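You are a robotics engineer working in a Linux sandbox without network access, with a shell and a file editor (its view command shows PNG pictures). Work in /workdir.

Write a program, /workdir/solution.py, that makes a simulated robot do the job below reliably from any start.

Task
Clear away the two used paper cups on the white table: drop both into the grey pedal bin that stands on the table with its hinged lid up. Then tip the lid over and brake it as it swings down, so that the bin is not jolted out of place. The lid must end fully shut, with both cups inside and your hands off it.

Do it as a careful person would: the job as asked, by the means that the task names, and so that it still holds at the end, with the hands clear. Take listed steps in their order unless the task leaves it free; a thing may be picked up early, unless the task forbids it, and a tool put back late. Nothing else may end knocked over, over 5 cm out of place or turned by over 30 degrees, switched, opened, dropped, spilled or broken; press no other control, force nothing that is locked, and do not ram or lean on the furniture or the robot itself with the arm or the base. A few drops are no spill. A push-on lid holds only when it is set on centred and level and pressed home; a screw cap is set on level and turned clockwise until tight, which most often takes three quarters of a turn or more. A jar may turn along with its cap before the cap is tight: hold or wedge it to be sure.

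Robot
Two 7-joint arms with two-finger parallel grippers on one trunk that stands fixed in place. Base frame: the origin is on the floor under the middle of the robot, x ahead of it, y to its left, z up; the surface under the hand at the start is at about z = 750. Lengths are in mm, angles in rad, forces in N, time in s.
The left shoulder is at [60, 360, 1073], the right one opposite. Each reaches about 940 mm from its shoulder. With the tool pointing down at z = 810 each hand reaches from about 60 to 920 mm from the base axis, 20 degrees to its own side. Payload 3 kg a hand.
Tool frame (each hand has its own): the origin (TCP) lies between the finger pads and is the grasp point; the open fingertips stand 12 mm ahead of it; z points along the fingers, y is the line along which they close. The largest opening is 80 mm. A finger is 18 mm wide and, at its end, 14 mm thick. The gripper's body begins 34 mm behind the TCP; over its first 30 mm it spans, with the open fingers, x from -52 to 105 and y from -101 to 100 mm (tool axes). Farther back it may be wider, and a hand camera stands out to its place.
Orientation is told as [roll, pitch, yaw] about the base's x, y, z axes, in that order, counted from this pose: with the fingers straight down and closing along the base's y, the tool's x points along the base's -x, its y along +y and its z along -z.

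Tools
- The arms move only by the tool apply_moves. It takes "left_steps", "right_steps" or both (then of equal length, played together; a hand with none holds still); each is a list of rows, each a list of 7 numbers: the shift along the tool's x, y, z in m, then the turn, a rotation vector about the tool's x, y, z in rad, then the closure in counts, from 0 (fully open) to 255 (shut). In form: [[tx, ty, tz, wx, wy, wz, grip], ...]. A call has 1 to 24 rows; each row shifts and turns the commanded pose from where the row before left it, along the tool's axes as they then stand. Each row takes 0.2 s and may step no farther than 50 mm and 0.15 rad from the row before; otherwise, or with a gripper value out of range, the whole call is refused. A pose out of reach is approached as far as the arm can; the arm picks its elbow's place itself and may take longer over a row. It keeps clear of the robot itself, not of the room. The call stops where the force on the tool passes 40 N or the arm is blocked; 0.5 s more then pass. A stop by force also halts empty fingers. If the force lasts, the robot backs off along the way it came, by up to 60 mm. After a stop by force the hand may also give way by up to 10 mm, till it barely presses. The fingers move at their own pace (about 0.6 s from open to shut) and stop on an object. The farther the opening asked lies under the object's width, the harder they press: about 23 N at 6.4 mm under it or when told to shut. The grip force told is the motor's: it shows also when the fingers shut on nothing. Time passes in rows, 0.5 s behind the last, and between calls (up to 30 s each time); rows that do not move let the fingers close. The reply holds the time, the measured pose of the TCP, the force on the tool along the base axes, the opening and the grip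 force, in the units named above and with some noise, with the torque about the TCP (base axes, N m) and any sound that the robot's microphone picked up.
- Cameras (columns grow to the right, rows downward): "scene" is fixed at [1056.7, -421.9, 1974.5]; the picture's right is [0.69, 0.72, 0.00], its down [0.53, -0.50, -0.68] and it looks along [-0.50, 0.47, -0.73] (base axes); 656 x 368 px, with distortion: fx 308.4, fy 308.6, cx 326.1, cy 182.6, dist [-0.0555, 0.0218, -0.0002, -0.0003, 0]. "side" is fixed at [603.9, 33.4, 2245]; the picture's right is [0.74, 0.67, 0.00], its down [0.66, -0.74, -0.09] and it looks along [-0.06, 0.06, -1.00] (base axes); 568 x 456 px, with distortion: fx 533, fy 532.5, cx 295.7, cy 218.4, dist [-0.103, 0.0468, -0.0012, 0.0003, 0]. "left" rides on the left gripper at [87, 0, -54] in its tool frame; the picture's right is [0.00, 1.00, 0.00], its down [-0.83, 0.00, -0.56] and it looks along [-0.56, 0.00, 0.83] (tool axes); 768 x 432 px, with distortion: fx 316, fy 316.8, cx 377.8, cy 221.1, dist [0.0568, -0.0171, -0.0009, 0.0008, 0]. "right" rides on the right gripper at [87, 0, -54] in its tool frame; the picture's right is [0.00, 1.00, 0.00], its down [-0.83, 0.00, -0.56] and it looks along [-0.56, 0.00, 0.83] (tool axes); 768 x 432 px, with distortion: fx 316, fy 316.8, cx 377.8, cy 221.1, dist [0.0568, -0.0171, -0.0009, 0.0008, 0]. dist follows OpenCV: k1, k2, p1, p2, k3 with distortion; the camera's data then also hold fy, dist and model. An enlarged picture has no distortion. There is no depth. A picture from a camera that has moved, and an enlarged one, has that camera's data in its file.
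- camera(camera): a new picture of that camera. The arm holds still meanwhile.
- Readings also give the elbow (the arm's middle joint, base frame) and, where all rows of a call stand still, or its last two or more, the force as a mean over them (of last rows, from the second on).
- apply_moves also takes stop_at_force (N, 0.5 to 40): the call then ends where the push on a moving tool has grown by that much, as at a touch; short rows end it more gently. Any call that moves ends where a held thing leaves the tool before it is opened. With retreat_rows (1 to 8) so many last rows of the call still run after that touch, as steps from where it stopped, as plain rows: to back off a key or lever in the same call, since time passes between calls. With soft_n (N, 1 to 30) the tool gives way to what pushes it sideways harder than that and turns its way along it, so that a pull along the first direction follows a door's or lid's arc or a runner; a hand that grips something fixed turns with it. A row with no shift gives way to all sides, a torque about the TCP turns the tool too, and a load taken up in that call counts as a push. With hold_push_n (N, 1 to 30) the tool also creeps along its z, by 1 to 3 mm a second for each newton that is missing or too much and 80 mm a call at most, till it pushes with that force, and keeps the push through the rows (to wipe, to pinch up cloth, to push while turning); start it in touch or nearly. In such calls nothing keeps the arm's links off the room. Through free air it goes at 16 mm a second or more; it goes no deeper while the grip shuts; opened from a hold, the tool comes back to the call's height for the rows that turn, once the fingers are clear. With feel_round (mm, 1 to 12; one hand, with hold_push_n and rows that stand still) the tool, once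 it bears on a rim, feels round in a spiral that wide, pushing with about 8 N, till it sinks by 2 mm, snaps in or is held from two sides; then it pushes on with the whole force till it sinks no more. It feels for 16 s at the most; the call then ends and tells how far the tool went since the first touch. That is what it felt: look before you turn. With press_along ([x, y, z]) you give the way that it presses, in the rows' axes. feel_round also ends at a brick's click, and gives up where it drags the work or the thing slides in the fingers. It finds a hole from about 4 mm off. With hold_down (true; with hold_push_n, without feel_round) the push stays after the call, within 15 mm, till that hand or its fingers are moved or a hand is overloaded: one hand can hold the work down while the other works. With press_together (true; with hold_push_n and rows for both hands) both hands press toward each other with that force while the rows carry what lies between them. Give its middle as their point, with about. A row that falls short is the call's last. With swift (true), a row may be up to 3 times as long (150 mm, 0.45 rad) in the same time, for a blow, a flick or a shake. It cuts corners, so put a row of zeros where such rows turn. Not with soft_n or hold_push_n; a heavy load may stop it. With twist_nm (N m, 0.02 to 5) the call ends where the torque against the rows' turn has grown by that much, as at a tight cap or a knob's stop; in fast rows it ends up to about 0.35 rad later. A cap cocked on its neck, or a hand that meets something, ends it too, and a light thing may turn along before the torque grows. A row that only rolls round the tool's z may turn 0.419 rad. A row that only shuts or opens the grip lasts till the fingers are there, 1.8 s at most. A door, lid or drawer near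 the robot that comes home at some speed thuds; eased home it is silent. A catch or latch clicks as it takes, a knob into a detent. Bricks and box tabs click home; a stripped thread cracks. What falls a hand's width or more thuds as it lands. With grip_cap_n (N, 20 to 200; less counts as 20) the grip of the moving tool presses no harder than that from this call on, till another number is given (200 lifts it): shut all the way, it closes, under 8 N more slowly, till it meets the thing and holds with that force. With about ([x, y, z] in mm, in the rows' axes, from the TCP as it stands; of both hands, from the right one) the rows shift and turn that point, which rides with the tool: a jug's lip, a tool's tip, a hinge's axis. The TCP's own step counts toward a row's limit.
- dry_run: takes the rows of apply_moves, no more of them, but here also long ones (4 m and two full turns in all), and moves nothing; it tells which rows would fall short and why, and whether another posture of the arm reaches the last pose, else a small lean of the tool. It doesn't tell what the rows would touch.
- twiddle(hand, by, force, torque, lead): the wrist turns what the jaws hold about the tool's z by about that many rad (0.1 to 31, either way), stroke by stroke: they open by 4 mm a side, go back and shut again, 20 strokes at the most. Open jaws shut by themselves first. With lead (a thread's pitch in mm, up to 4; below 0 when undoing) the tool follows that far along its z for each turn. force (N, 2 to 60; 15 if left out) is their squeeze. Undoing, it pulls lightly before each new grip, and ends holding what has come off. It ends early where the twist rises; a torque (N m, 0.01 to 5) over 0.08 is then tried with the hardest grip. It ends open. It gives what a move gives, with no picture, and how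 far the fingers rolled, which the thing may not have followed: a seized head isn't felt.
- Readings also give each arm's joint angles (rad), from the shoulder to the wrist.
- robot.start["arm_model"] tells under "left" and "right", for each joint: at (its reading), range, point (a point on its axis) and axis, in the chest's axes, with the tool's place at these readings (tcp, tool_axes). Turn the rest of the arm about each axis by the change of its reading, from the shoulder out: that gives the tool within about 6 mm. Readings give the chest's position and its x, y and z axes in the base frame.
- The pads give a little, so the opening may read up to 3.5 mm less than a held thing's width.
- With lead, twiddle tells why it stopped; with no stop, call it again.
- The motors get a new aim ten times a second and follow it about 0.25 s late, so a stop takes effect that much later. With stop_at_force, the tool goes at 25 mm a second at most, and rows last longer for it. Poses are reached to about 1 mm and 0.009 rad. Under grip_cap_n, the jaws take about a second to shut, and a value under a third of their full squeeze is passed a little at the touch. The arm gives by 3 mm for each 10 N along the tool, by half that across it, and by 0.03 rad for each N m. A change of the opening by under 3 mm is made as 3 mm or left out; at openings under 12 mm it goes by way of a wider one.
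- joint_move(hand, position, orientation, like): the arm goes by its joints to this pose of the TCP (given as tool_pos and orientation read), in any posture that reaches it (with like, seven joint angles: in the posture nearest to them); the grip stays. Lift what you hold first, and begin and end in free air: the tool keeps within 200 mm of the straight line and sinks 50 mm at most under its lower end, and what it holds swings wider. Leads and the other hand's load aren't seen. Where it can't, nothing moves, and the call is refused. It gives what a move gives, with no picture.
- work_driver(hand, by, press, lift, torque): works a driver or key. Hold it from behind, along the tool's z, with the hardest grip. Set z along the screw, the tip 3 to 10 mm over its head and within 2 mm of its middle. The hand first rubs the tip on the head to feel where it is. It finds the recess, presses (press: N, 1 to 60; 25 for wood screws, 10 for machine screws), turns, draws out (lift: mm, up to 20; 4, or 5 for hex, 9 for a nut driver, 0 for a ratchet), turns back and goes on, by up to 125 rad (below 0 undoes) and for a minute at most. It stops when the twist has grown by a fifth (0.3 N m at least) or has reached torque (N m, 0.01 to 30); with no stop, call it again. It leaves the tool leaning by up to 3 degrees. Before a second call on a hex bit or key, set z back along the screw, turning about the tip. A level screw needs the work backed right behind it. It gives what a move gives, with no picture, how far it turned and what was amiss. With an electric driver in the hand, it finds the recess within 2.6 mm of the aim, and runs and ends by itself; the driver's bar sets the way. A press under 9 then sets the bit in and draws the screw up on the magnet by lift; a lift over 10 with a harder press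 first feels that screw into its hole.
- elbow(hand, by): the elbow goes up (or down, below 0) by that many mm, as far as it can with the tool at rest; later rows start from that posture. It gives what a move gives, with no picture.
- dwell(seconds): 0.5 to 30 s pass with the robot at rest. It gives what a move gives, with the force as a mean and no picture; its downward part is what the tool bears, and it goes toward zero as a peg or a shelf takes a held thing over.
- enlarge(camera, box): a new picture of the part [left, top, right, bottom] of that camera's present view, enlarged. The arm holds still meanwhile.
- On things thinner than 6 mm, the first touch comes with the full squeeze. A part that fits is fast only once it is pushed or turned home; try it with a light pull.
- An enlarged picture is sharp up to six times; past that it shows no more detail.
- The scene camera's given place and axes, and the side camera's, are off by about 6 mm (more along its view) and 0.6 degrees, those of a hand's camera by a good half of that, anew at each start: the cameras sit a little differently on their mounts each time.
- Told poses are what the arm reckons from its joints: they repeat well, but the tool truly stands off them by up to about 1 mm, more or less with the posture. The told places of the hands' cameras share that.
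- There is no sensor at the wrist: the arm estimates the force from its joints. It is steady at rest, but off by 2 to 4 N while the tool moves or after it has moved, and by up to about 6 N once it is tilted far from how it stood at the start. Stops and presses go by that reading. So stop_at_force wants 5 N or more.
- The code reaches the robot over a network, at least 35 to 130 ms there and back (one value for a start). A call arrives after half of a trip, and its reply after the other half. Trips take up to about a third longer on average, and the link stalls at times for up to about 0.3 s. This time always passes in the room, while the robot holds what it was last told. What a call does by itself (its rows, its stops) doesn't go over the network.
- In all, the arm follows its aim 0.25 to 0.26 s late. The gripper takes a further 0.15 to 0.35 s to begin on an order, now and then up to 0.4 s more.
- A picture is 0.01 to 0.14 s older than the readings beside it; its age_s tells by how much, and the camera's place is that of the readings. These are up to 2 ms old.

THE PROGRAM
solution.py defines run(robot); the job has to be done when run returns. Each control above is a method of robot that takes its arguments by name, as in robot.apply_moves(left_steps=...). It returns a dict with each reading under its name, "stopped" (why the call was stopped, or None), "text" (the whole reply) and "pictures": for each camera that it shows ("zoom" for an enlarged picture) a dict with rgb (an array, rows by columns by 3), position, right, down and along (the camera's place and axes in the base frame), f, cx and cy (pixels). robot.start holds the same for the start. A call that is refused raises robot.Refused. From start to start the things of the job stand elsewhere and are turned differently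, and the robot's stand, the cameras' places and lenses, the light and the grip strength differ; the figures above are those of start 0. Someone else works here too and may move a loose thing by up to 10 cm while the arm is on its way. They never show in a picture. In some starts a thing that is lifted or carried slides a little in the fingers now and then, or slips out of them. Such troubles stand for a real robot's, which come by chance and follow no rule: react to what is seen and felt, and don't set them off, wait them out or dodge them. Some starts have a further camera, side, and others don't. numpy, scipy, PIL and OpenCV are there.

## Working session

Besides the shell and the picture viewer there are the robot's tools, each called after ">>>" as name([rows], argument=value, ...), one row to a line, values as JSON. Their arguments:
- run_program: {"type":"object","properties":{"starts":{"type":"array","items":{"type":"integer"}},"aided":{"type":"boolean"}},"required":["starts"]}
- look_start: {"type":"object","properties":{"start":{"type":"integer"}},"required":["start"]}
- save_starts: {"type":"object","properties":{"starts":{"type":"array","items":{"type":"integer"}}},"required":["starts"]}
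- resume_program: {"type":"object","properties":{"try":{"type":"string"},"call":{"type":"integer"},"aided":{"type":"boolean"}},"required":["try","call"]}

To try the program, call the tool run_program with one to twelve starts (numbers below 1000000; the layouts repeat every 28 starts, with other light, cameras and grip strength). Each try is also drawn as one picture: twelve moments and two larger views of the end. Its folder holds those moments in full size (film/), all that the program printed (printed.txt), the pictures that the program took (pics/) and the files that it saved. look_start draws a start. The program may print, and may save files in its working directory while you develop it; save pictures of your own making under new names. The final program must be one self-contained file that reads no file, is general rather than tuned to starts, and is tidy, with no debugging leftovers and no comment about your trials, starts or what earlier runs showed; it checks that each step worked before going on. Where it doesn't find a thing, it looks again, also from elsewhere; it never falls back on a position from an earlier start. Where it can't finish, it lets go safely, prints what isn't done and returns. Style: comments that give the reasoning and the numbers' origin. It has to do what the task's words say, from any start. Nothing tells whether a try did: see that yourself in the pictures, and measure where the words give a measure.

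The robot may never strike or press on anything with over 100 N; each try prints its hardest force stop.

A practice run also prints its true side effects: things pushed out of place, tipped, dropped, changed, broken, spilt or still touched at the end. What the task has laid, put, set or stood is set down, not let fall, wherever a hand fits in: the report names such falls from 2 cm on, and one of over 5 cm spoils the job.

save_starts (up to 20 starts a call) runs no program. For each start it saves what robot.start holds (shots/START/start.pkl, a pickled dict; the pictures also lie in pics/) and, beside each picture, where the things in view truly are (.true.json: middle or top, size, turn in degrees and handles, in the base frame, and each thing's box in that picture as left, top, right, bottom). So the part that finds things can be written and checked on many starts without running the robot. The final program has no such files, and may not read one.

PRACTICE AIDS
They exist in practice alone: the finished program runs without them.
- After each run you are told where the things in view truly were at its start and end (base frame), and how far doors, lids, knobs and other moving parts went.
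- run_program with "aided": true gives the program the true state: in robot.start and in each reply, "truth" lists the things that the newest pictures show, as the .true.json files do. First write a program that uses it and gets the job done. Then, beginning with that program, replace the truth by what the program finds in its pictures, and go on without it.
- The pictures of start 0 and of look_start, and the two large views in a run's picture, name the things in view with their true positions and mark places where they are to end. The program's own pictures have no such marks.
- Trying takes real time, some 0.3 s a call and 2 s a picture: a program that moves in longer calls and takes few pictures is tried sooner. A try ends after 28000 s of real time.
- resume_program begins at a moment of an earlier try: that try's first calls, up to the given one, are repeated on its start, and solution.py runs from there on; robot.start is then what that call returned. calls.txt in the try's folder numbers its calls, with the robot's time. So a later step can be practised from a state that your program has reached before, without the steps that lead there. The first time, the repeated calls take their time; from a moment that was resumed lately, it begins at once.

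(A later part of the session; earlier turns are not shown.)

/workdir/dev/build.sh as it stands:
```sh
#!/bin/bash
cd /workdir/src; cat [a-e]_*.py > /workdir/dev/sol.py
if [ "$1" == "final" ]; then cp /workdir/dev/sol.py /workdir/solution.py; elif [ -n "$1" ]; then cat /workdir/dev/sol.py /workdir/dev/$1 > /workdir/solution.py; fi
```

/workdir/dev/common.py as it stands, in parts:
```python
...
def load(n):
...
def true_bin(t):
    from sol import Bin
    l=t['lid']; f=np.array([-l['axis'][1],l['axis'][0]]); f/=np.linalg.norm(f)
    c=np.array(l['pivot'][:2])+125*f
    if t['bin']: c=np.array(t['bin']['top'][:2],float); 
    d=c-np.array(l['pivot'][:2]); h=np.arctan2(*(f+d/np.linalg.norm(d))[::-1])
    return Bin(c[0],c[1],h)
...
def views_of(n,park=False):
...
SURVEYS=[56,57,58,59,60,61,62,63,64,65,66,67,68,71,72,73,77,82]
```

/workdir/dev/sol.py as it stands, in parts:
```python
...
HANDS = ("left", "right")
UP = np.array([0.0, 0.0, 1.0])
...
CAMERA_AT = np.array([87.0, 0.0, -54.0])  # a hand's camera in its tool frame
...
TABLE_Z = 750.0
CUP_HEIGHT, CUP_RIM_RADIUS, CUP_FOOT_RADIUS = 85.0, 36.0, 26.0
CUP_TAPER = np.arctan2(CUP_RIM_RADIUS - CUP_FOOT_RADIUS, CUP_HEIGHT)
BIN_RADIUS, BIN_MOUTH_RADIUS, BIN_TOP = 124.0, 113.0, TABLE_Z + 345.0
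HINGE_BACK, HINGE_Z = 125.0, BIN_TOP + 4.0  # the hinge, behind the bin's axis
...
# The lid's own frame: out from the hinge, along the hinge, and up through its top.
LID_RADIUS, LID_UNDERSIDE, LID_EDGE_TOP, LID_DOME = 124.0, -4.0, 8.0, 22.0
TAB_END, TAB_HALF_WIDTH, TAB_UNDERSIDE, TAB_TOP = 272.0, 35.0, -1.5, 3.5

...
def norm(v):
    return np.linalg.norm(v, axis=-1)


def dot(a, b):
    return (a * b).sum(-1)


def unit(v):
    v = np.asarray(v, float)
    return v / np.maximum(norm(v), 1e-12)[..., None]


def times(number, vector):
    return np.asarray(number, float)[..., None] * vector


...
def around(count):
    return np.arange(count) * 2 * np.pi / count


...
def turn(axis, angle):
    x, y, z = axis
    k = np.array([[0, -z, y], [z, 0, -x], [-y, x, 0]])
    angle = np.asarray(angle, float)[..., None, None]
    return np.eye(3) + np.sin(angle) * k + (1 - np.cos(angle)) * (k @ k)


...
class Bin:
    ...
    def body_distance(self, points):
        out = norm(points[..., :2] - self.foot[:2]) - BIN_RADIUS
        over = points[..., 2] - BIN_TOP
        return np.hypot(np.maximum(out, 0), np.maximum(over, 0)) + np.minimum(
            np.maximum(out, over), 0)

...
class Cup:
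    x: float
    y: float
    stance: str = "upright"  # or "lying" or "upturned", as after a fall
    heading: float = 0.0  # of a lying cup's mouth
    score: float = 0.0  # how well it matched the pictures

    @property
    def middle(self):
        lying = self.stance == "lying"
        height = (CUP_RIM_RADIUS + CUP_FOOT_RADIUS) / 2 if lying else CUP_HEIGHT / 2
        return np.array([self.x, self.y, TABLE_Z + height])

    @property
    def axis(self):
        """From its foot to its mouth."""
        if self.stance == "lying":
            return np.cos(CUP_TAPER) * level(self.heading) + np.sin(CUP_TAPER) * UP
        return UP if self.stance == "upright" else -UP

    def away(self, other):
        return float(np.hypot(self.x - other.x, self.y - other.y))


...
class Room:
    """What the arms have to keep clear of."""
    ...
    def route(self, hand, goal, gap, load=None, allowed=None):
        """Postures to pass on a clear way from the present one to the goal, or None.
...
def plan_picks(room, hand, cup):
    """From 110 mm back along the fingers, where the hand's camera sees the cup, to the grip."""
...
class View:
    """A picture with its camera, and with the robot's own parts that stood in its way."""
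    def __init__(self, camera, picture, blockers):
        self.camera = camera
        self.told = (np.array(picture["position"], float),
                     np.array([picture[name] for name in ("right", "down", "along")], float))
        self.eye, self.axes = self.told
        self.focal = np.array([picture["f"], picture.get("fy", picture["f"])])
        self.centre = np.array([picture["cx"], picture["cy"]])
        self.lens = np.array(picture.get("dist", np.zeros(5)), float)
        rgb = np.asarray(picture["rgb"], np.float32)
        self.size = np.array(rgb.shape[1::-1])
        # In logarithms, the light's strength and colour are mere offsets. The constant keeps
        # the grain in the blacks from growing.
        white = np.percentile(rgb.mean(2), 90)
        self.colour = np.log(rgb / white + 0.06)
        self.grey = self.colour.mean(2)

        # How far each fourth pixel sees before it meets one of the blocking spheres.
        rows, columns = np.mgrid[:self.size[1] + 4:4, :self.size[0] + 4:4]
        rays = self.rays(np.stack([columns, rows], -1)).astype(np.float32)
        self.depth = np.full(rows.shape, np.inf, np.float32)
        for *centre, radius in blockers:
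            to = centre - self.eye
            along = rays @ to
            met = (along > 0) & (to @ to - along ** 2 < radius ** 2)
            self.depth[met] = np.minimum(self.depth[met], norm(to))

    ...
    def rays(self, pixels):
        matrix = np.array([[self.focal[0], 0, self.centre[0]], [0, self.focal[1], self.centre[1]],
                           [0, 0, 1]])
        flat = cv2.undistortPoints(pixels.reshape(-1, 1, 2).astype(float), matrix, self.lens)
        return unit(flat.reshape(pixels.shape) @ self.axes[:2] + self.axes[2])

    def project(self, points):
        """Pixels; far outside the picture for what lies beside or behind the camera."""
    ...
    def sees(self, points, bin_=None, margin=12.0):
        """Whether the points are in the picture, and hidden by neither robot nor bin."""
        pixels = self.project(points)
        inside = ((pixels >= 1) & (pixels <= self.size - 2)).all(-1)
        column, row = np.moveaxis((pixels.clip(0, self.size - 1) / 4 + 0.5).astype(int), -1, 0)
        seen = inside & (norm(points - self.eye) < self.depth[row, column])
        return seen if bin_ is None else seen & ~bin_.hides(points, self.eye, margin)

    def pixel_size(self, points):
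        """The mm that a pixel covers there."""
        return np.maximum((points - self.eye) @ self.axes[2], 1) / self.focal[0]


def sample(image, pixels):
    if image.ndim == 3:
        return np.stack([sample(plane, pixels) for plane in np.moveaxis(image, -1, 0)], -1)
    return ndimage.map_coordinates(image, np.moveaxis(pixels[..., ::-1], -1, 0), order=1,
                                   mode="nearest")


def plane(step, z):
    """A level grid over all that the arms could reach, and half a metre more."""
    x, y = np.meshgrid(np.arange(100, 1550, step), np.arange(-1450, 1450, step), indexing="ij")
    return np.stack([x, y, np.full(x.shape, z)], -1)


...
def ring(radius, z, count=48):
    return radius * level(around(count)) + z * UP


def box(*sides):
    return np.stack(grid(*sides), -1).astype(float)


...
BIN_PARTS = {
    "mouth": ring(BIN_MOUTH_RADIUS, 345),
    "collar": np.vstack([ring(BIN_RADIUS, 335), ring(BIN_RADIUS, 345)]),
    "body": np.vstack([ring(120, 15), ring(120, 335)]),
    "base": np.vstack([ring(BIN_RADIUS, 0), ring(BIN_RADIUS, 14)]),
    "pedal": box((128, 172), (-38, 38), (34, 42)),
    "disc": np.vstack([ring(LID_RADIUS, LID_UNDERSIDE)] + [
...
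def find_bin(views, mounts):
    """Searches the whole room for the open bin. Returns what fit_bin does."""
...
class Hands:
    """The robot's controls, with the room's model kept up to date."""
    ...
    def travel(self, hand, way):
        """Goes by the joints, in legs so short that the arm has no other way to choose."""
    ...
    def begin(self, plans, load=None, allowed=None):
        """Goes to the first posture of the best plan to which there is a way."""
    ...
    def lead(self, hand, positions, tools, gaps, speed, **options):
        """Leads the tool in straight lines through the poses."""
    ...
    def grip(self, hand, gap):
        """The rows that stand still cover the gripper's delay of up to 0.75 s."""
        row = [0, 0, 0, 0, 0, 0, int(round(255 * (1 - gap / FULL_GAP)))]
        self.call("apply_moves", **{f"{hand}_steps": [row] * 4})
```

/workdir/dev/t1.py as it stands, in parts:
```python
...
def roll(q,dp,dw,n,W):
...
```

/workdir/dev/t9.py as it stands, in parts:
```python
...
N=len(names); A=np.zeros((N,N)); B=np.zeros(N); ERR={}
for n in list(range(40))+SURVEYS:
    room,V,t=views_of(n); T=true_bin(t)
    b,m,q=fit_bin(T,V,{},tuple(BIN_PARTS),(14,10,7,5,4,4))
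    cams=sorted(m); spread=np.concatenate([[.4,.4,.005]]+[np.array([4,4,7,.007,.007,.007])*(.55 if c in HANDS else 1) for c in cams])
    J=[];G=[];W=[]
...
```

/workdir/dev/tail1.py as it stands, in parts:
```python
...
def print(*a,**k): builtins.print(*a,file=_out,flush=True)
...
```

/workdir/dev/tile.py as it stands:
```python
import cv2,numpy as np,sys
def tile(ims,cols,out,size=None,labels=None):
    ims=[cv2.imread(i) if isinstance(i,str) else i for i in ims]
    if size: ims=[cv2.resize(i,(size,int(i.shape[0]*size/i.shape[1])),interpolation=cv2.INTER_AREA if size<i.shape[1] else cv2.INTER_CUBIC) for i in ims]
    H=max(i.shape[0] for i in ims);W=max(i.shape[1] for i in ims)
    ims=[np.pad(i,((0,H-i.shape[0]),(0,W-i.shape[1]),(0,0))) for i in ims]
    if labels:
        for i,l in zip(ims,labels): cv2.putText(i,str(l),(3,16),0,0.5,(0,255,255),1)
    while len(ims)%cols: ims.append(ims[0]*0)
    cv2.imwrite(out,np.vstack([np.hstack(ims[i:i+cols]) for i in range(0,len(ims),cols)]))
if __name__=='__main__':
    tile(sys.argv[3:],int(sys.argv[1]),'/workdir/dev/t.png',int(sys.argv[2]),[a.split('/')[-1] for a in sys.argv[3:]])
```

View /workdir/dev/t.png

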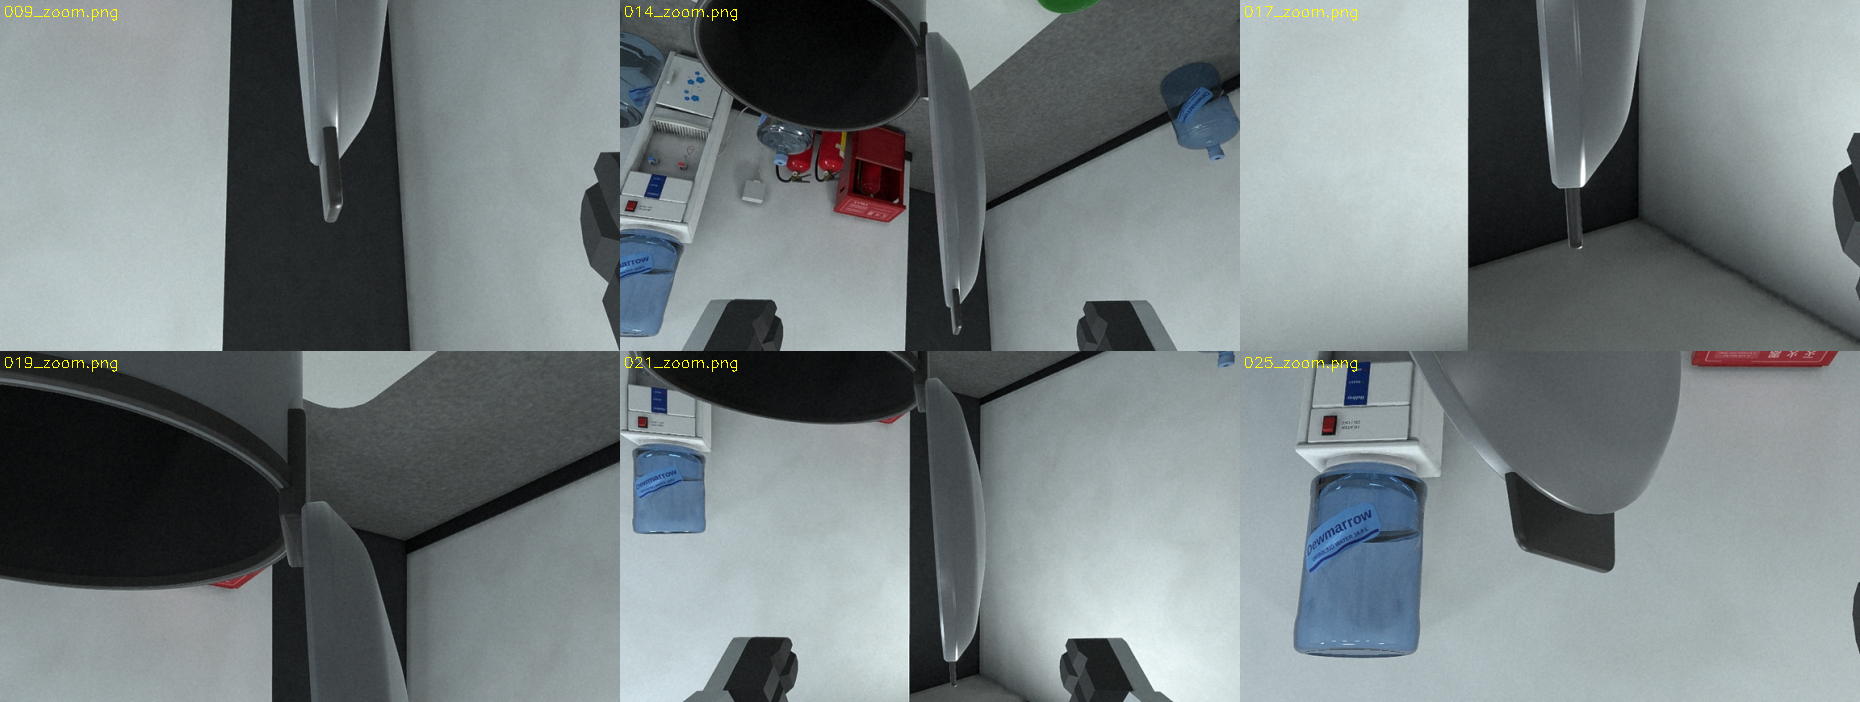

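```bash
cd /workdir/dev; python3 - <<'E'
s=open('t9.py').read()
s=s.replace("for n in list(range(40))+SURVEYS:\n    room,V,t=views_of(n); T=true_bin(t)\n",'''def sets():
    from scipy.spatial.transform import Rotation
    def own(p):
        # fingers from the camera's pose
        ax=np.array([p['right'],p['down'],p['along']]).T@np.array([[0,1,0],[-.83,0,-.56],[-.56,0,.83]]); o=np.array(p['position'])-ax@CAMERA_AT
        F=np.array([[0,s*(g/2+a),z,r] for g in (25,50,80) for s in(-1,1) for a,z,r in((6,4,14),(8,-8,14),(13,-20,15),(20,-32,17))]); F[:,:3]=F[:,:3]@ax.T+o; return F
    L=pickle.load(open('/workdir/runs/004_start0/log.pkl','rb')); V=[]
    for i,e in enumerate(L):
        rep=e[1] if isinstance(e,(tuple,list)) else e
        for k,p in rep['pictures'].items():
            if k!='zoom': cam=k
            V.append(View(cam,p,own(p)[16:] if cam in HANDS else []))
    yield V,true_bin(load(0)[1])
    for r,n in (('006',2),('007',10),('007',16),('007',13),('007',1)):
        L=pickle.load(open(f'/workdir/runs/{r}_start{n}/log.pkl','rb')); room,V,t=views_of(n)
        V=[v for v in V if v.camera in HANDS]
        for tag,rep in L:
            if tag in('dropped','lidpre'):
                (k,p),=rep['pictures'].items(); V.append(View(k,p,own(p)[8:]))
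        yield V,true_bin(t)
for V,T in sets():
''').replace("    cams=sorted(m);","    print(np.round([b.x-T.x,b.y-T.y,np.degrees(b.heading-T.heading)],1),round(q,2))\n    cams=sorted(m);")
open('t10.py','w').write(s)
E
python3 t10.py
```

```text
[-3.   3.8 -0.4] 0.77
[ 0.7 -1.2 -0.1] 0.75
[-0.3 -0.6  0.6] 0.75
[ 1.6 -0.2 -0.2] 0.71
[-2.3 -4.7 -1.7] 0.69
[-0.3  1.1  0.7] 0.71
mouthR 2.1 0.16 | mouthZ 0.4 0.47 | collarR -0.2 0.22 | collarTop 0.1 0.5 | collarLow 2.6 0.65 | bodyR 0.8 0.18 | baseR 0.1 0.34 | pedalFar 1.7 0.66 | pedalNear -2.6 1.04 | pedalY 4.0 1.36 | pedalZ 0.8 1.77 | discR -0.4 0.21 | discOut -0.8 0.49 | discUnder 1.3 0.23 | discTop 2.8 0.27 | tabEnd -3.3 0.76 | tabY -0.5 0.96 | tabUp 2.4 0.38 | 
left [-0.7  0.2  0.4 -1.5  3.5  0.2] [1.4 2.2 2.3 3.6 3.5 2.1]
scene [ 0.9 -1.6  4.2  2.6 -0.6 -0.7] [0. 0. 0. 0. 0. 0.]
side [ 2.4  3.3 -0.1  2.5  3.5  3.4] [0. 0. 0. 0. 0. 0.]
right [-0.1 -0.3 -0.8  0.1 -1.   0.1] [1.3 1.  3.  2.4 2.3 2.8]
```

```bash
cd /workdir/dev; python3 - <<'E'
from common import *
for r,n in (('006',2),('007',10),('007',16)):
    L=pickle.load(open(f'/workdir/runs/{r}_start{n}/log.pkl','rb'))
    for tag,rep in L:
        for t in rep['truth']:
            if 'lid' in t['name'] and tag in('lidpre','swing24','swing28','out','end'):
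                d=np.array(t['handles'][0])-t['pivot'] if t.get('handles') else np.zeros(3); print(n,tag,t['now'],round(np.hypot(*d[:2]),1),d[2],t['centre'][2])
R=[]
for n in range(28):
    t=load(n)[1]['lid']
    if t.get('handles'): d=np.array(t['handles'][0])-t['pivot']; R.append((np.hypot(*d[:2]),d[2]))
print(np.mean(R,0))
E
```

```text
2 lidpre 94.0 20.4 261.0 1224.0
2 swing24 13.0 254.3 61.0 1141.0
2 swing28 -0.0 261.4 2.0 1113.0
2 out -0.0 261.4 2.0 1113.0
2 end -0.0 261.4 2.0 1113.0
10 lidpre 94.0 20.1 261.0 1224.0
10 swing24 12.9 255.3 60.0 1141.0
10 swing28 -0.0 262.3 2.0 1113.0
10 out -0.0 262.3 2.0 1113.0
10 end -0.0 262.3 2.0 1113.0
16 lidpre 94.0 20.1 261.0 1224.0
16 swing24 12.9 254.8 60.0 1141.0
16 swing28 -0.0 261.8 2.0 1113.0
16 out -0.0 261.8 2.0 1113.0
16 end -0.0 261.8 2.0 1113.0
[ 20.25601699 261.        ]
```

```bash
cd /workdir; python3 - <<'E'
p='/workdir/src/a_base.py'; s=open(p).read()
s=s.replace("124.0, 113.0, TABLE_Z + 345.0","124.0, 115.0, TABLE_Z + 345.0").replace("124.0, -4.0, 8.0, 22.0","124.0, -2.5, 10.0, 20.0").replace("272.0, 35.0, -1.5, 3.5","270.0, 35.0, 0.0, 5.0")
open(p,'w').write(s)
p='/workdir/src/c_see.py'; s=open(p).read()
s=s.replace('ring(BIN_MOUTH_RADIUS, 345)','ring(BIN_MOUTH_RADIUS, 344)').replace('ring(BIN_RADIUS, 335), ring(BIN_RADIUS, 345)','ring(BIN_RADIUS, 337), ring(BIN_RADIUS, 344)').replace('ring(120, 15), ring(120, 335)','ring(121, 15), ring(121, 335)').replace('ring(BIN_RADIUS, 0), ring(BIN_RADIUS, 14)','ring(124.5, 0), ring(124.5, 14)').replace('box((128, 172), (-38, 38), (34, 42))','box((126, 174), (-42, 42), (33, 41))')
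open(p,'w').write(s)
E
dev/build.sh; cd dev; cat > t11.py <<'E'
from common import *
from sol import *
def hits(cup,eye,rays):
    axis=cup.axis; slope=np.tan(CUP_TAPER); foot=CUP_FOOT_RADIUS/slope
    o=eye-(cup.middle-axis*(CUP_HEIGHT/2+foot)); g=1+slope**2; rz=rays@axis; oz=o@axis
    a=1-g*rz**2; b=rays@o-g*rz*oz; c=o@o-g*oz**2; root=np.sqrt(np.where(b*b>a*c,b*b-a*c,np.nan))
    t=np.stack([(-b-root)/a,(-b+root)/a,(foot-oz)/rz]); h=oz+t*rz-foot
    ok=(h>=0)&(h<=CUP_HEIGHT); ok[2]=a*t[2]**2+2*b*t[2]+c<0
    k=np.argmin(np.where(ok,t,np.inf),0); return np.where(ok.any(0),k,3),np.take_along_axis(h,k[None],0)[0]
D={}
for d in sorted(glob.glob('/workdir/runs/00[67]_*/log.pkl')):
    for tag,rep in pickle.load(open(d,'rb')):
        if tag!='pre': continue
        (k,p),=rep['pictures'].items(); v=View(k,p,[])
        for t in rep['truth']:
            if t['name']!='paper cup': continue
            c=Cup(*t['centre'][:2])
            if norm(c.middle-v.eye)>420 or not v.sees(c.middle): continue
            y,x=np.mgrid[:v.size[1],:v.size[0]]; R=v.rays(np.stack([x,y],-1)); K,H=hits(c,v.eye,R)
            miss=norm(np.cross(R,c.middle-v.eye)); bg=(K==3)&(miss<70)
            C=v.colour-np.median(v.colour[bg],0); F=np.stack([C.mean(2),C[...,0]-C[...,2],C[...,1]-(C[...,0]+C[...,2])/2],-1)
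            for s in (0,1,2):
                for h in range(0,85,6):
                    m=(K==s)&((H>=h)&(H<h+6) if s<2 else h==0)
                    if m.sum()>25: D.setdefault((s,h),[]).append(np.median(F[m],0))
for k in sorted(D): print(k,len(D[k]),np.median(D[k],0).round(2),np.std(D[k],0).round(2))
E
python3 t11.py 2>&1 | grep -v Warn
```

```text
(0, 0) 10 [-0.51  0.03  0.  ] [0.14 0.05 0.  ]
(0, 6) 10 [-0.47  0.07  0.  ] [0.12 0.11 0.01]
(0, 12) 10 [-0.54  0.22  0.01] [0.11 0.14 0.01]
(0, 18) 10 [-0.59  0.47  0.02] [0.1  0.2  0.01]
(0, 24) 10 [-0.59  0.42  0.01] [0.14 0.19 0.02]
(0, 30) 10 [-0.75  0.15 -0.01] [0.12 0.2  0.01]
(0, 36) 10 [-0.87  0.04 -0.02] [0.18 0.31 0.01]
(0, 42) 10 [-0.79  0.22 -0.01] [0.16 0.25 0.02]
(0, 48) 10 [-0.52  0.46  0.02] [0.11 0.09 0.01]
(0, 54) 10 [-0.51  0.53  0.03] [0.13 0.12 0.02]
(0, 60) 10 [-0.47  0.42  0.02] [0.2  0.2  0.02]
(0, 66) 10 [-0.29  0.11  0.  ] [0.27 0.13 0.01]
(0, 72) 10 [-0.07  0.08  0.  ] [0.25 0.12 0.  ]
(0, 78) 10 [0.06 0.07 0.  ] [0.26 0.14 0.01]
(0, 84) 10 [-0.13  0.08  0.  ] [0.36 0.12 0.01]
(1, 0) 8 [-1.2   0.13  0.01] [0.15 0.01 0.01]
(1, 6) 8 [-1.01  0.13  0.01] [0.18 0.01 0.  ]
(1, 12) 8 [-0.84  0.13  0.01] [0.19 0.01 0.  ]
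(1, 18) 8 [-0.72  0.12  0.01] [0.2  0.01 0.  ]
(1, 24) 8 [-0.55  0.11  0.01] [0.2  0.01 0.  ]
(1, 30) 9 [-0.47  0.11  0.01] [0.18 0.02 0.  ]
(1, 36) 9 [-0.38  0.1   0.01] [0.17 0.01 0.  ]
(1, 42) 9 [-0.3   0.1   0.01] [0.17 0.01 0.  ]
(1, 48) 9 [-0.23  0.09  0.01] [0.16 0.01 0.  ]
(1, 54) 10 [-0.17  0.09  0.  ] [0.15 0.01 0.  ]
(1, 60) 10 [-0.12  0.08  0.  ] [0.15 0.01 0.  ]
(1, 66) 10 [-0.06  0.08  0.  ] [0.16 0.01 0.  ]
(1, 72) 10 [0.03 0.08 0.  ] [0.16 0.01 0.  ]
(1, 78) 10 [0.05 0.07 0.  ] [0.11 0.02 0.  ]
(1, 84) 9 [0.   0.03 0.  ] [0.37 0.04 0.  ]
(2, 0) 8 [-1.13  0.13  0.02] [0.32 0.01 0.01]
```

```bash
cd /workdir; cat >> src/c_see.py <<'E'


# ---------------------------------------------------------------------------- seeing the table

def bare_table(view, bin_):
    """Which pixels look like the bare table: as pale as the top round the bin, and smooth."""
    points = bin_.foot + np.vstack([ring(radius, 0) for radius in range(180, 700, 60)])
    colours = sample(view.colour, view.project(points[view.sees(points, bin_)]))
    if len(colours) < 20:
        colours = view.colour.reshape(-1, 3)
    pale = colours[colours[:, 0] >= np.percentile(colours[:, 0], 85) - 0.2]
    light, warm, green = np.moveaxis(
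        cv2.GaussianBlur(view.colour, (0, 0), 1.0) - np.median(pale, 0), -1, 0)
    rough = np.hypot(*np.gradient(light))
    # Shadows take up to a third of the light, and fade in over several pixels.
    return (light > -0.45) & (np.hypot(warm, 2 * green) < 0.16) & (rough < 0.05)


def find_table(views, bin_):
    """The outline of the top on which the bin stands."""
    points = plane(Room.CELL, TABLE_Z)
    seen = np.array([view.sees(points, bin_) for view in views])
    bare = np.array([sample(bare_table(view, bin_) * 1.0, view.project(points)) for view in views])
    # Walls and cupboards are pale too, but the other views see floor where they seem to be.
    top = ndimage.binary_opening((bare * seen).sum(0) > np.maximum(0.6 * seen.sum(0), 1.5),
                                 iterations=2)
    labels, _ = ndimage.label(top | (norm(points - bin_.foot) < 2 * BIN_RADIUS) & ~(
        ((1 - bare) * seen).sum(0) > 1.5))
    top &= labels == labels.flat[np.argmin(norm(points - bin_.foot))]
    corners = np.vstack([points[top], bin_.foot + ring(BIN_RADIUS, 0)])[:, :2]
    return cv2.boxPoints(cv2.minAreaRect(corners.astype(np.float32))).astype(float)


def on_table(table, points):
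    """How far the points lie inside the table's outline, seen from above."""
    inward = unit((table.mean(0) - (table + np.roll(table, 1, 0)) / 2))
    return (points[..., :2] @ inward.T - dot(table, inward)).min(-1)


def map_clutter(views, bin_, cups, table):
    """The distance from each cell of the room's grid to the other things on the table.

    A cell is free if any view sees the bare table through it, and taken if, failing that, a
    view sees something else there. That errs on the safe side.
    """
    cells = Room.CORNER + Room.CELL * np.moveaxis(np.indices(Room.CELLS), 0, -1)
    over = on_table(table, cells) > 0
    points = cells[over]
    free, covered = np.zeros((2, len(points)), bool)
    for view in views:
        rays = unit(points - view.eye)
        ground = points - times((points[:, 2] - TABLE_Z) / np.minimum(rays[:, 2], -0.01), rays)
        counts = view.sees(ground, bin_, 25.0) & (on_table(table, ground) > 15)
        for cup in cups:
            counts &= norm(np.cross(rays, cup.middle - view.eye)) > 70
        # Things are grown by two pixels, for the cameras' errors and to close glass outlines.
        bare = ndimage.binary_erosion(bare_table(view, bin_), iterations=2, border_value=1)
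        bare = sample(bare * 1.0, view.project(points)) > 0.5
        free |= counts & bare
        covered |= counts & ~bare
    taken = np.zeros(Room.CELLS, bool)
    taken[over] = covered & ~free
    # Things stand on the table, and hang over by no more than a cell for each cell of height.
    for z in range(1, Room.CELLS[2]):
        taken[..., z] &= ndimage.binary_dilation(taken[..., z - 1], np.ones((3, 3)))
    taken[0, 0, 0] = True  # so that there is always something to measure from
    return Room.CELL * ndimage.distance_transform_edt(~taken)


# ---------------------------------------------------------------------------- seeing the cups

def paint_cup(cup, eye, rays):
    """The colours that the rays would see, against the table's, and which of them meet the cup.

    The numbers are read from close pictures: white card, a brown sleeve from 15 to 65 mm with
    a dark stripe, and shade that deepens toward the table and toward the cup's floor.
    """
    slope = np.tan(CUP_TAPER)
    foot = CUP_FOOT_RADIUS / slope  # from the tip of the wall's cone
    start = eye - cup.middle + (CUP_HEIGHT / 2 + foot) * cup.axis
    rise, height = rays @ cup.axis, start @ cup.axis
    a, b, c = (product - (1 + slope ** 2) * axial for product, axial in (
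        (1, rise ** 2), (rays @ start, rise * height), (start @ start, height ** 2)))
    root = np.sqrt(np.maximum(b * b - a * c, 0))
    with np.errstate(all="ignore"):
        far = np.stack([(-b - root) / a, (-b + root) / a, (foot - height) / rise])
        up = height + far * rise - foot  # on the outside, the inside and the floor
        met = (up > 0) & (up < CUP_HEIGHT) & (root > 0)
        met[2] = a * far[2] ** 2 + 2 * b * far[2] + c < 0
    face = np.argmin(np.where(met, far, np.inf), 0)
    far, up = (np.take_along_axis(np.where(met, v, 0), face[None], 0)[0] for v in (far, up))
    inside = (face == 1) | (face == 2) & (rise < 0)
    band = np.digitize(np.abs(up - 40), (7.5, 25))
    shade = -0.55 * np.exp(-(eye[2] + far * rays[..., 2] - TABLE_Z).clip(0) / 35)
    light = np.where(inside, np.interp(up, (0, 20, 45, 80), (-1.15, -0.7, -0.3, 0.05)),
                     np.choose(band, (-0.72, -0.37, 0.05)) + shade)
    warm = np.where(inside, 0.1, np.choose(band, (0.15, 0.55, 0.07)))
    return np.stack([light, warm, 0 * warm], -1) * met.any(0)[..., None], met.any(0)


def match_cup(view, cup, bin_, reach, step):
    """How well the view fits the cup at each shift along x and y, and how much of it shows."""
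    shifts = int(reach / step)
    slant = np.abs(cup.middle - view.eye)[:2] / max(view.eye[2] - cup.middle[2], 1)
    half = ((70 + 50 * slant.clip(0, 3)) / step).astype(int) + shifts
    x, y = np.mgrid[-half[0]:half[0] + 1, -half[1]:half[1] + 1] * step
    points = cup.middle + np.stack([x, y, 0 * x], -1)
    seen = view.sees(points, bin_).astype(np.float32)
    if not seen.any():
        return np.zeros((2, 2 * shifts + 1, 2 * shifts + 1))
    picture = cv2.GaussianBlur(sample(view.colour, view.project(points)), (0, 0), 0.7)
    model, met = paint_cup(cup, view.eye, unit(points - view.eye)[shifts:-shifts, shifts:-shifts])
    blur = np.hypot(0.7, 0.8 * view.pixel_size(cup.middle) / step)
    model = cv2.GaussianBlur(model.astype(np.float32), (0, 0), blur)
    near = (ndimage.distance_transform_edt(~met) * step < 13).astype(np.float32)

    def total(of_picture, of_model):
        return cv2.matchTemplate(seen * of_picture, near * of_model, cv2.TM_CCORR)

    # Twice the covariance over the sum of the variances: 1 only for the same shape and contrast.
    count = total(1, 1) + 1e-3
    together, spread = 0, 0.002 * count
    for p, m in zip(np.moveaxis(picture - picture.mean((0, 1)), -1, 0), np.moveaxis(model, -1, 0)):
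        sum_p, sum_m = total(p, 1), total(1, m)
        together += total(p, m) - sum_p * sum_m / count
        spread += total(p * p, 1) + total(1, m * m) - (sum_p ** 2 + sum_m ** 2) / count
    return 2 * together / spread, np.clip(2 * count / near.sum() - 0.7, 0, 1)


def fit_cup(views, cup, bin_, reach, step=4.0):
    """The cup, moved by up to reach to where it fits the views best."""
    fits, shares = np.moveaxis([match_cup(view, cup, bin_, reach, step) for view in views], 1, 0)
    scores = (fits * shares).sum(0) / np.maximum(shares.sum(0), 1)
    best = np.unravel_index(np.argmax(scores), scores.shape)
    dx, dy = (np.array(best) - int(reach / step)) * step
    return replace(cup, x=cup.x + dx, y=cup.y + dy, score=float(scores[best]))


def fit_any_cup(views, x, y, bin_, reach):
    """The best cup near a place, in whatever stance."""
    cups = [Cup(x, y), Cup(x, y, "upturned")] + [Cup(x, y, "lying", h) for h in around(12)]
    cup = max((fit_cup(views, c, bin_, reach) for c in cups), key=lambda c: c.score)
    turns = np.radians(np.arange(-16, 17, 4)) if cup.stance == "lying" else [0]
    return max((fit_cup(views, replace(cup, heading=cup.heading + t), bin_, 12.0) for t in turns),
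               key=lambda c: c.score)


def find_cups(views, bin_, table):
    """What looks most like a cup on the table, best first."""
    # Spots of a cup's size that are darker or browner than their surroundings are tried.
    points = plane(8.0, TABLE_Z + CUP_HEIGHT / 2)
    spots, count = 0, 0
    for view in views:
        rays = points - view.eye
        ground = view.eye + rays * (view.eye[2] - TABLE_Z) / (view.eye[2] - points[0, 0, 2])
        seen = view.sees(points, bin_) & (on_table(table, ground) > 0)
        light, warm, _ = np.moveaxis(sample(view.colour, view.project(points)), -1, 0)
        near, wide = (ndimage.gaussian_filter((warm - light) * seen, s)
                      / (ndimage.gaussian_filter(1.0 * seen, s) + 1e-6) for s in (2.5, 7))
        spots, count = spots + (near - wide).clip(0, 0.3) * seen, count + seen
    spots = ndimage.gaussian_filter(spots / np.maximum(count, 1.5), 1.5)
    peaks = (spots == ndimage.maximum_filter(spots, 9)) & (spots > 0.04)
    peaks &= bin_.body_distance(points) > CUP_FOOT_RADIUS
    tried = [fit_cup(views, Cup(x, y), bin_, 32.0) for x, y, _ in points[peaks]]
    found = []
    for cup in sorted((fit_any_cup(views, c.x, c.y, bin_, 32.0) for c in tried if c.score > 0.2),
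                      key=lambda c: -c.score):
        if all(cup.away(other) > 2 * CUP_FOOT_RADIUS for other in found):
            found.append(cup)
    return found
E
python3 - <<'E'
p='/workdir/src/c_see.py'; s=open(p).read()
s=s.replace('''        white = np.percentile(rgb.mean(2), 90)
        self.colour = np.log(rgb / white + 0.06)
        self.grey = self.colour.mean(2)
''','''        red, green, blue = np.moveaxis(np.log(rgb / np.percentile(rgb.mean(2), 90) + 0.06), -1, 0)
        self.grey = (red + green + blue) / 3
        # Colours are told as light, warmth and greenness.
        self.colour = np.stack([self.grey, red - blue, green - (red + blue) / 2], -1)
''')
open(p,'w').write(s)
E
dev/build.sh; cd dev; cat > t12.py <<'E'
from common import *
from sol import *
from tile import tile
import sys,time
ims=[];lab=[]
for n in SURVEYS:
    room,V,t=views_of(n); W=[v for v in V[4:] if v.camera!='side']
    b,m,q=find_bin(W,{}); t0=time.time(); tb=find_table(W,b); t1=time.time(); C=find_cups(W,b,tb); t2=time.time()
    tc=[Cup(*c['centre'][:2]) for c in t['cups']]
    print(n,[int(norm(tb[i]-tb[i+1])) for i in(0,1)],[(c.stance[:3],round(c.score,2),int(min(c.away(x) for x in tc))) for c in C[:5]],len(C),round(t1-t0,1),round(t2-t1,1))
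    cl=map_clutter(W,b,C[:2],tb); h=((cl==0)*np.arange(1,25)).max(2)*15
    im=cv2.applyColorMap(np.clip(h,0,255).astype(np.uint8),cv2.COLORMAP_JET); im[h==0]=60; im=cv2.resize(im,None,fx=3,fy=3,interpolation=0)
    P=lambda p:(int((p[1]+1350)/5+1),int((p[0]-150)/5+1))
    cv2.polylines(im,[np.array([P(p) for p in tb])],True,(255,255,255)); cv2.circle(im,P(b.foot),25,(200,200,200))
    for c in tc: cv2.circle(im,P(c.middle),7,(255,255,255))
    ims.append(im); lab.append(n)
tile(ims,3,'t.png',None,lab)
E
python3 t12.py
```

```text
56 [808, 1451] [('upr', 0.9, 2), ('upr', 0.9, 2), ('lyi', 0.63, 578), ('lyi', 0.62, 383), ('lyi', 0.54, 569)] 10 0.0 4.7
57 [807, 1471] [('upr', 0.89, 2), ('upr', 0.78, 7), ('lyi', 0.66, 198), ('upt', 0.55, 971), ('lyi', 0.49, 839)] 9 0.0 4.1
58 [811, 1456] [('upr', 0.9, 4), ('upr', 0.74, 5), ('lyi', 0.66, 314), ('lyi', 0.49, 597), ('lyi', 0.48, 662)] 10 0.0 5.2
59 [808, 1161] [('upr', 0.9, 5), ('upr', 0.88, 7), ('lyi', 0.59, 360), ('upr', 0.46, 384), ('lyi', 0.41, 363)] 8 0.1 4.8
60 [803, 1466] [('upr', 0.86, 5), ('upr', 0.83, 4), ('upt', 0.61, 852), ('lyi', 0.59, 244), ('upr', 0.48, 297)] 10 0.0 5.6
61 [804, 1458] [('upr', 0.91, 2), ('upr', 0.75, 7), ('lyi', 0.66, 231), ('lyi', 0.64, 574), ('lyi', 0.57, 558)] 10 0.0 5.0
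62 [805, 1472] [('upr', 0.92, 2), ('upr', 0.9, 4), ('lyi', 0.67, 368), ('upt', 0.55, 944), ('lyi', 0.49, 813)] 9 0.1 4.5
63 [803, 1472] [('upr', 0.88, 2), ('upr', 0.86, 4), ('lyi', 0.62, 406), ('upt', 0.51, 748), ('lyi', 0.48, 577)] 8 0.1 3.9
64 [809, 1471] [('upr', 0.9, 6), ('upr', 0.89, 3), ('upt', 0.62, 520), ('upr', 0.59, 342), ('upr', 0.5, 203)] 9 0.1 4.5
65 [806, 1464] [('upr', 0.86, 6), ('upr', 0.84, 5), ('lyi', 0.59, 634), ('lyi', 0.51, 707), ('upr', 0.43, 292)] 9 0.1 4.5
66 [826, 1462] [('upr', 0.88, 2), ('upr', 0.83, 2), ('lyi', 0.63, 549), ('upt', 0.49, 535), ('lyi', 0.48, 731)] 9 0.0 5.7
67 [805, 1455] [('upr', 0.91, 2), ('upr', 0.9, 5), ('lyi', 0.61, 213), ('upt', 0.55, 850), ('lyi', 0.48, 741)] 9 0.1 4.7
68 [810, 1463] [('upr', 0.9, 4), ('upr', 0.87, 1), ('lyi', 0.63, 432), ('upt', 0.55, 546), ('upr', 0.46, 401)] 9 0.1 4.8
71 [1008, 807] [('upr', 0.91, 10), ('upr', 0.79, 7), ('lyi', 0.63, 367), ('upr', 0.42, 401), ('upt', 0.38, 505)] 6 0.1 3.4
72 [808, 1470] [('upr', 0.87, 2), ('upt', 0.83, 2), ('lyi', 0.61, 364), ('lyi', 0.59, 387), ('lyi', 0.49, 398)] 9 0.1 5.3
73 [1460, 800] [('upr', 0.9, 0), ('upr', 0.85, 1), ('lyi', 0.66, 379), ('lyi', 0.58, 441), ('lyi', 0.57, 659)] 14 0.1 9.7
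77 [796, 1463] [('upr', 0.86, 7), ('upr', 0.83, 7), ('lyi', 0.64, 541), ('lyi', 0.52, 333), ('upt', 0.48, 730)] 10 0.1 6.2
82 [795, 1500] [('upr', 0.89, 2), ('upr', 0.64, 7), ('lyi', 0.59, 173), ('upt', 0.54, 1063), ('lyi', 0.48, 933)] 9 0.1 5.0
```

View /workdir/dev/t.png

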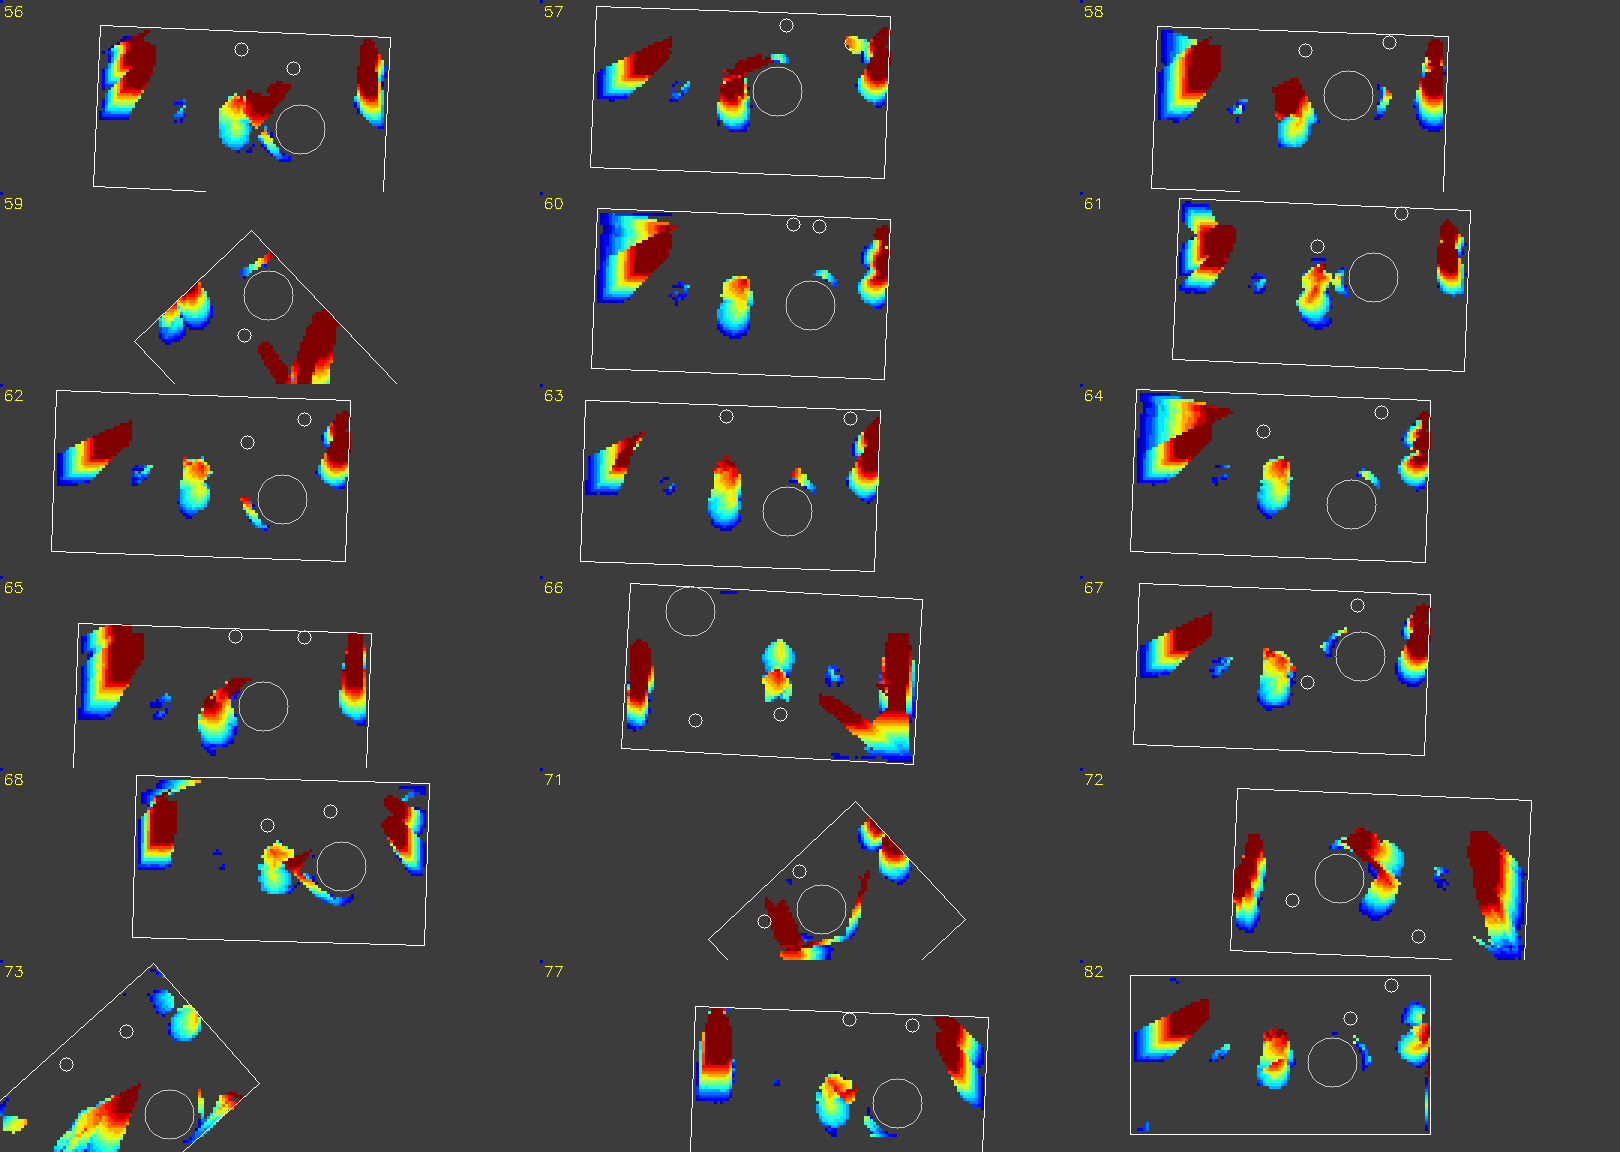

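```bash
cd /workdir; cat dev/tail2.py | head -12; cat > dev/tail4.py <<'E'


import pickle
def run(robot):
    room=Room(robot.start); H=Hands(robot,room); T=robot.start['truth']
    l=[t for t in T if 'lid' in t['name']][0]; f=unit([-l['axis'][1],l['axis'][0],0]); c=np.array(l['pivot'])+125*f
    room.bin=Bin(c[0],c[1],np.arctan2(f[1],f[0])); room.cups=[Cup(*t['centre'][:2]) for t in T if t['name']=='paper cup']
    PARK=np.array([-0.2,-0.5,0,1.2,0,2.35,-0.55])
    for h in HANDS: H.travel(h,room.route(h,PARK,80.))
    for cup in list(room.cups):
        h='left' if cup.y>0 else 'right'
        try:
            # tip the cup over by pushing its rim with shut fingers
            P=[p for p in plan_picks(room,h,cup) if p.tools[-1][2,2]<-0.98]
            H.grip(h,50.); p=H.begin(P); H.lead(h,p.positions[1:],p.tools[1:],p.gaps[1:],100,stop_at_force=10); H.grip(h,0.)
            R=p.tools[-1]; H.lead(h,[p.positions[-1]+60*UP],[R],[0.],100)
            out=unit((p.positions[-1]-cup.middle)*[1,1,0]); R2=turn(np.cross(out,UP),0.6)@R
            H.lead(h,[p.positions[-1]+60*UP],[R2],[0.],100); H.grip(h,80.)
            H.lead(h,[p.positions[-1]+160*UP],[R],[80.],100)
        except Trouble as e: print(e)
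        room.cups.remove(cup)
        H.travel(h,room.route(h,PARK,80.))
    R={k:robot.camera(camera=k) for k in robot.start['pictures']}
    pickle.dump(dict(start=robot.start,readings={k:v for k,v in H.readings.items() if k not in('pictures','truth')},shots=R),open('log.pkl','wb'))
E
dev/build.sh tail4.py
```

```text
def run(robot):
    H=Hands.__new__(Hands); H.robot=robot; H.readings=dict(robot.start)
    class R: joints={}
    H.room=R; h='right'
    r=robot.camera(camera='scene'); T=r['truth']
    l=[t for t in T if 'lid' in t['name']][0]; f=unit([-l['axis'][1],l['axis'][0],0]); piv=np.array(l['pivot']); ax=np.cross(UP,f)
    if 'right_tool_pos' not in H.readings: H.note(robot.dwell(seconds=0.5))
    def swing(deg,speed):
        p,T=H.pose(h); a=np.radians(np.linspace(0,deg,5)[1:]); Rr=turn(ax,a)
        rows=H.rows(h,piv+Rr@(p-piv),Rr@T,[37.]*4,speed)
        out=[]
        for i in range(0,len(rows),24):
```

>>> run_program(starts=[84,86,90,107], aided=true)

```text
start 84: the program ran to its end; ended at 59 s after 35 calls; force stops 0; side effects: none; picture: runs/011_start84/film.png
truly, at the start (base frame, mm): paper cup middle [394.0, -148.0, 793.0], turned -152.0 degrees; bin top [790.0, 147.0, 774.0], turned 34.0 degrees; paper cup middle [487.0, 112.0, 793.0], turned 24.0 degrees; pedal bin lid middle [708.0, 270.0, 1224.0], turned to 94.0 degrees (shut 0.0, open 94.0)
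truly, at the end (base frame, mm): paper cup middle [350.0, -235.0, 793.0], turned -157.0 degrees; bin top [790.0, 147.0, 774.0], turned 34.0 degrees; paper cup middle [520.0, 67.0, 793.0], turned 18.0 degrees; pedal bin lid middle [708.0, 270.0, 1224.0], turned to 94.0 degrees (shut 0.0, open 94.0)
truly, parts that move: pedal bin lid turns from 0 (shut) to 94 (open) degrees: 94 at the start, 94 to 94 on the way, 94 at the end; pedal turns from 0 (shut) to 6 (open) degrees: -0 at the start, -0 to -0 on the way, -0 at the end

start 86: the program ran to its end; ended at 64 s after 36 calls; force stops 0; side effects: none; picture: runs/011_start86/film.png
truly, at the start (base frame, mm): paper cup middle [395.0, -226.0, 793.0], turned 72.0 degrees; bin top [624.0, -6.0, 774.0], turned 171.0 degrees; paper cup middle [357.0, 191.0, 793.0], turned 42.0 degrees; pedal bin lid middle [600.0, -152.0, 1224.0], turned to 94.0 degrees (shut 0.0, open 94.0)
truly, at the end (base frame, mm): paper cup middle [448.0, -236.0, 793.0], turned 64.0 degrees; bin top [624.0, -6.0, 774.0], turned 171.0 degrees; paper cup middle [400.0, 165.0, 793.0], turned 50.0 degrees; pedal bin lid middle [600.0, -152.0, 1224.0], turned to 94.0 degrees (shut 0.0, open 94.0)
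truly, parts that move: pedal bin lid turns from 0 (shut) to 94 (open) degrees: 94 at the start, 94 to 94 on the way, 94 at the end; pedal turns from 0 (shut) to 6 (open) degrees: -0 at the start, -0 to -0 on the way, -0 at the end

start 90: the program ran to its end; ended at 66 s after 37 calls; force stops 0; side effects: none; picture: runs/011_start90/film.png
truly, at the start (base frame, mm): paper cup middle [438.0, -117.0, 793.0], turned -170.0 degrees; bin top [726.0, 57.0, 774.0], turned 37.0 degrees; paper cup middle [324.0, 166.0, 793.0], turned 41.0 degrees; pedal bin lid middle [638.0, 176.0, 1224.0], turned to 94.0 degrees (shut 0.0, open 94.0)
truly, at the end (base frame, mm): paper cup middle [494.0, -119.0, 793.0], turned -170.0 degrees; bin top [726.0, 57.0, 774.0], turned 37.0 degrees; paper cup middle [364.0, 141.0, 793.0], turned 53.0 degrees; pedal bin lid middle [638.0, 176.0, 1224.0], turned to 94.0 degrees (shut 0.0, open 94.0)
truly, parts that move: pedal bin lid turns from 0 (shut) to 94 (open) degrees: 94 at the start, 94 to 94 on the way, 94 at the end; pedal turns from 0 (shut) to 6 (open) degrees: -0 at the start, -0 to -0 on the way, -0 at the end

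start 107: the program ran to its end; ended at 59 s after 35 calls; force stops 0; side effects: paper cup is still touched; picture: runs/011_start107/film.png
truly, at the start (base frame, mm): paper cup middle [489.0, -219.0, 793.0], turned -146.0 degrees; bin top [661.0, 35.0, 774.0], turned -179.0 degrees; paper cup middle [290.0, 40.0, 793.0], turned 25.0 degrees; pedal bin lid middle [663.0, -113.0, 1224.0], turned to 94.0 degrees (shut 0.0, open 94.0)
truly, at the end (base frame, mm): paper cup middle [279.0, -429.0, 1520.0], turned 169.0 degrees; bin top [661.0, 35.0, 774.0], turned -179.0 degrees; paper cup middle [343.0, 36.0, 793.0], turned 29.0 degrees; pedal bin lid middle [663.0, -113.0, 1224.0], turned to 94.0 degrees (shut 0.0, open 94.0)
truly, parts that move: pedal bin lid turns from 0 (shut) to 94 (open) degrees: 94 at the start, 94 to 94 on the way, 94 at the end; pedal turns from 0 (shut) to 6 (open) degrees: -0 at the start, -0 to -0 on the way, -0 at the end
the arm fell short
```

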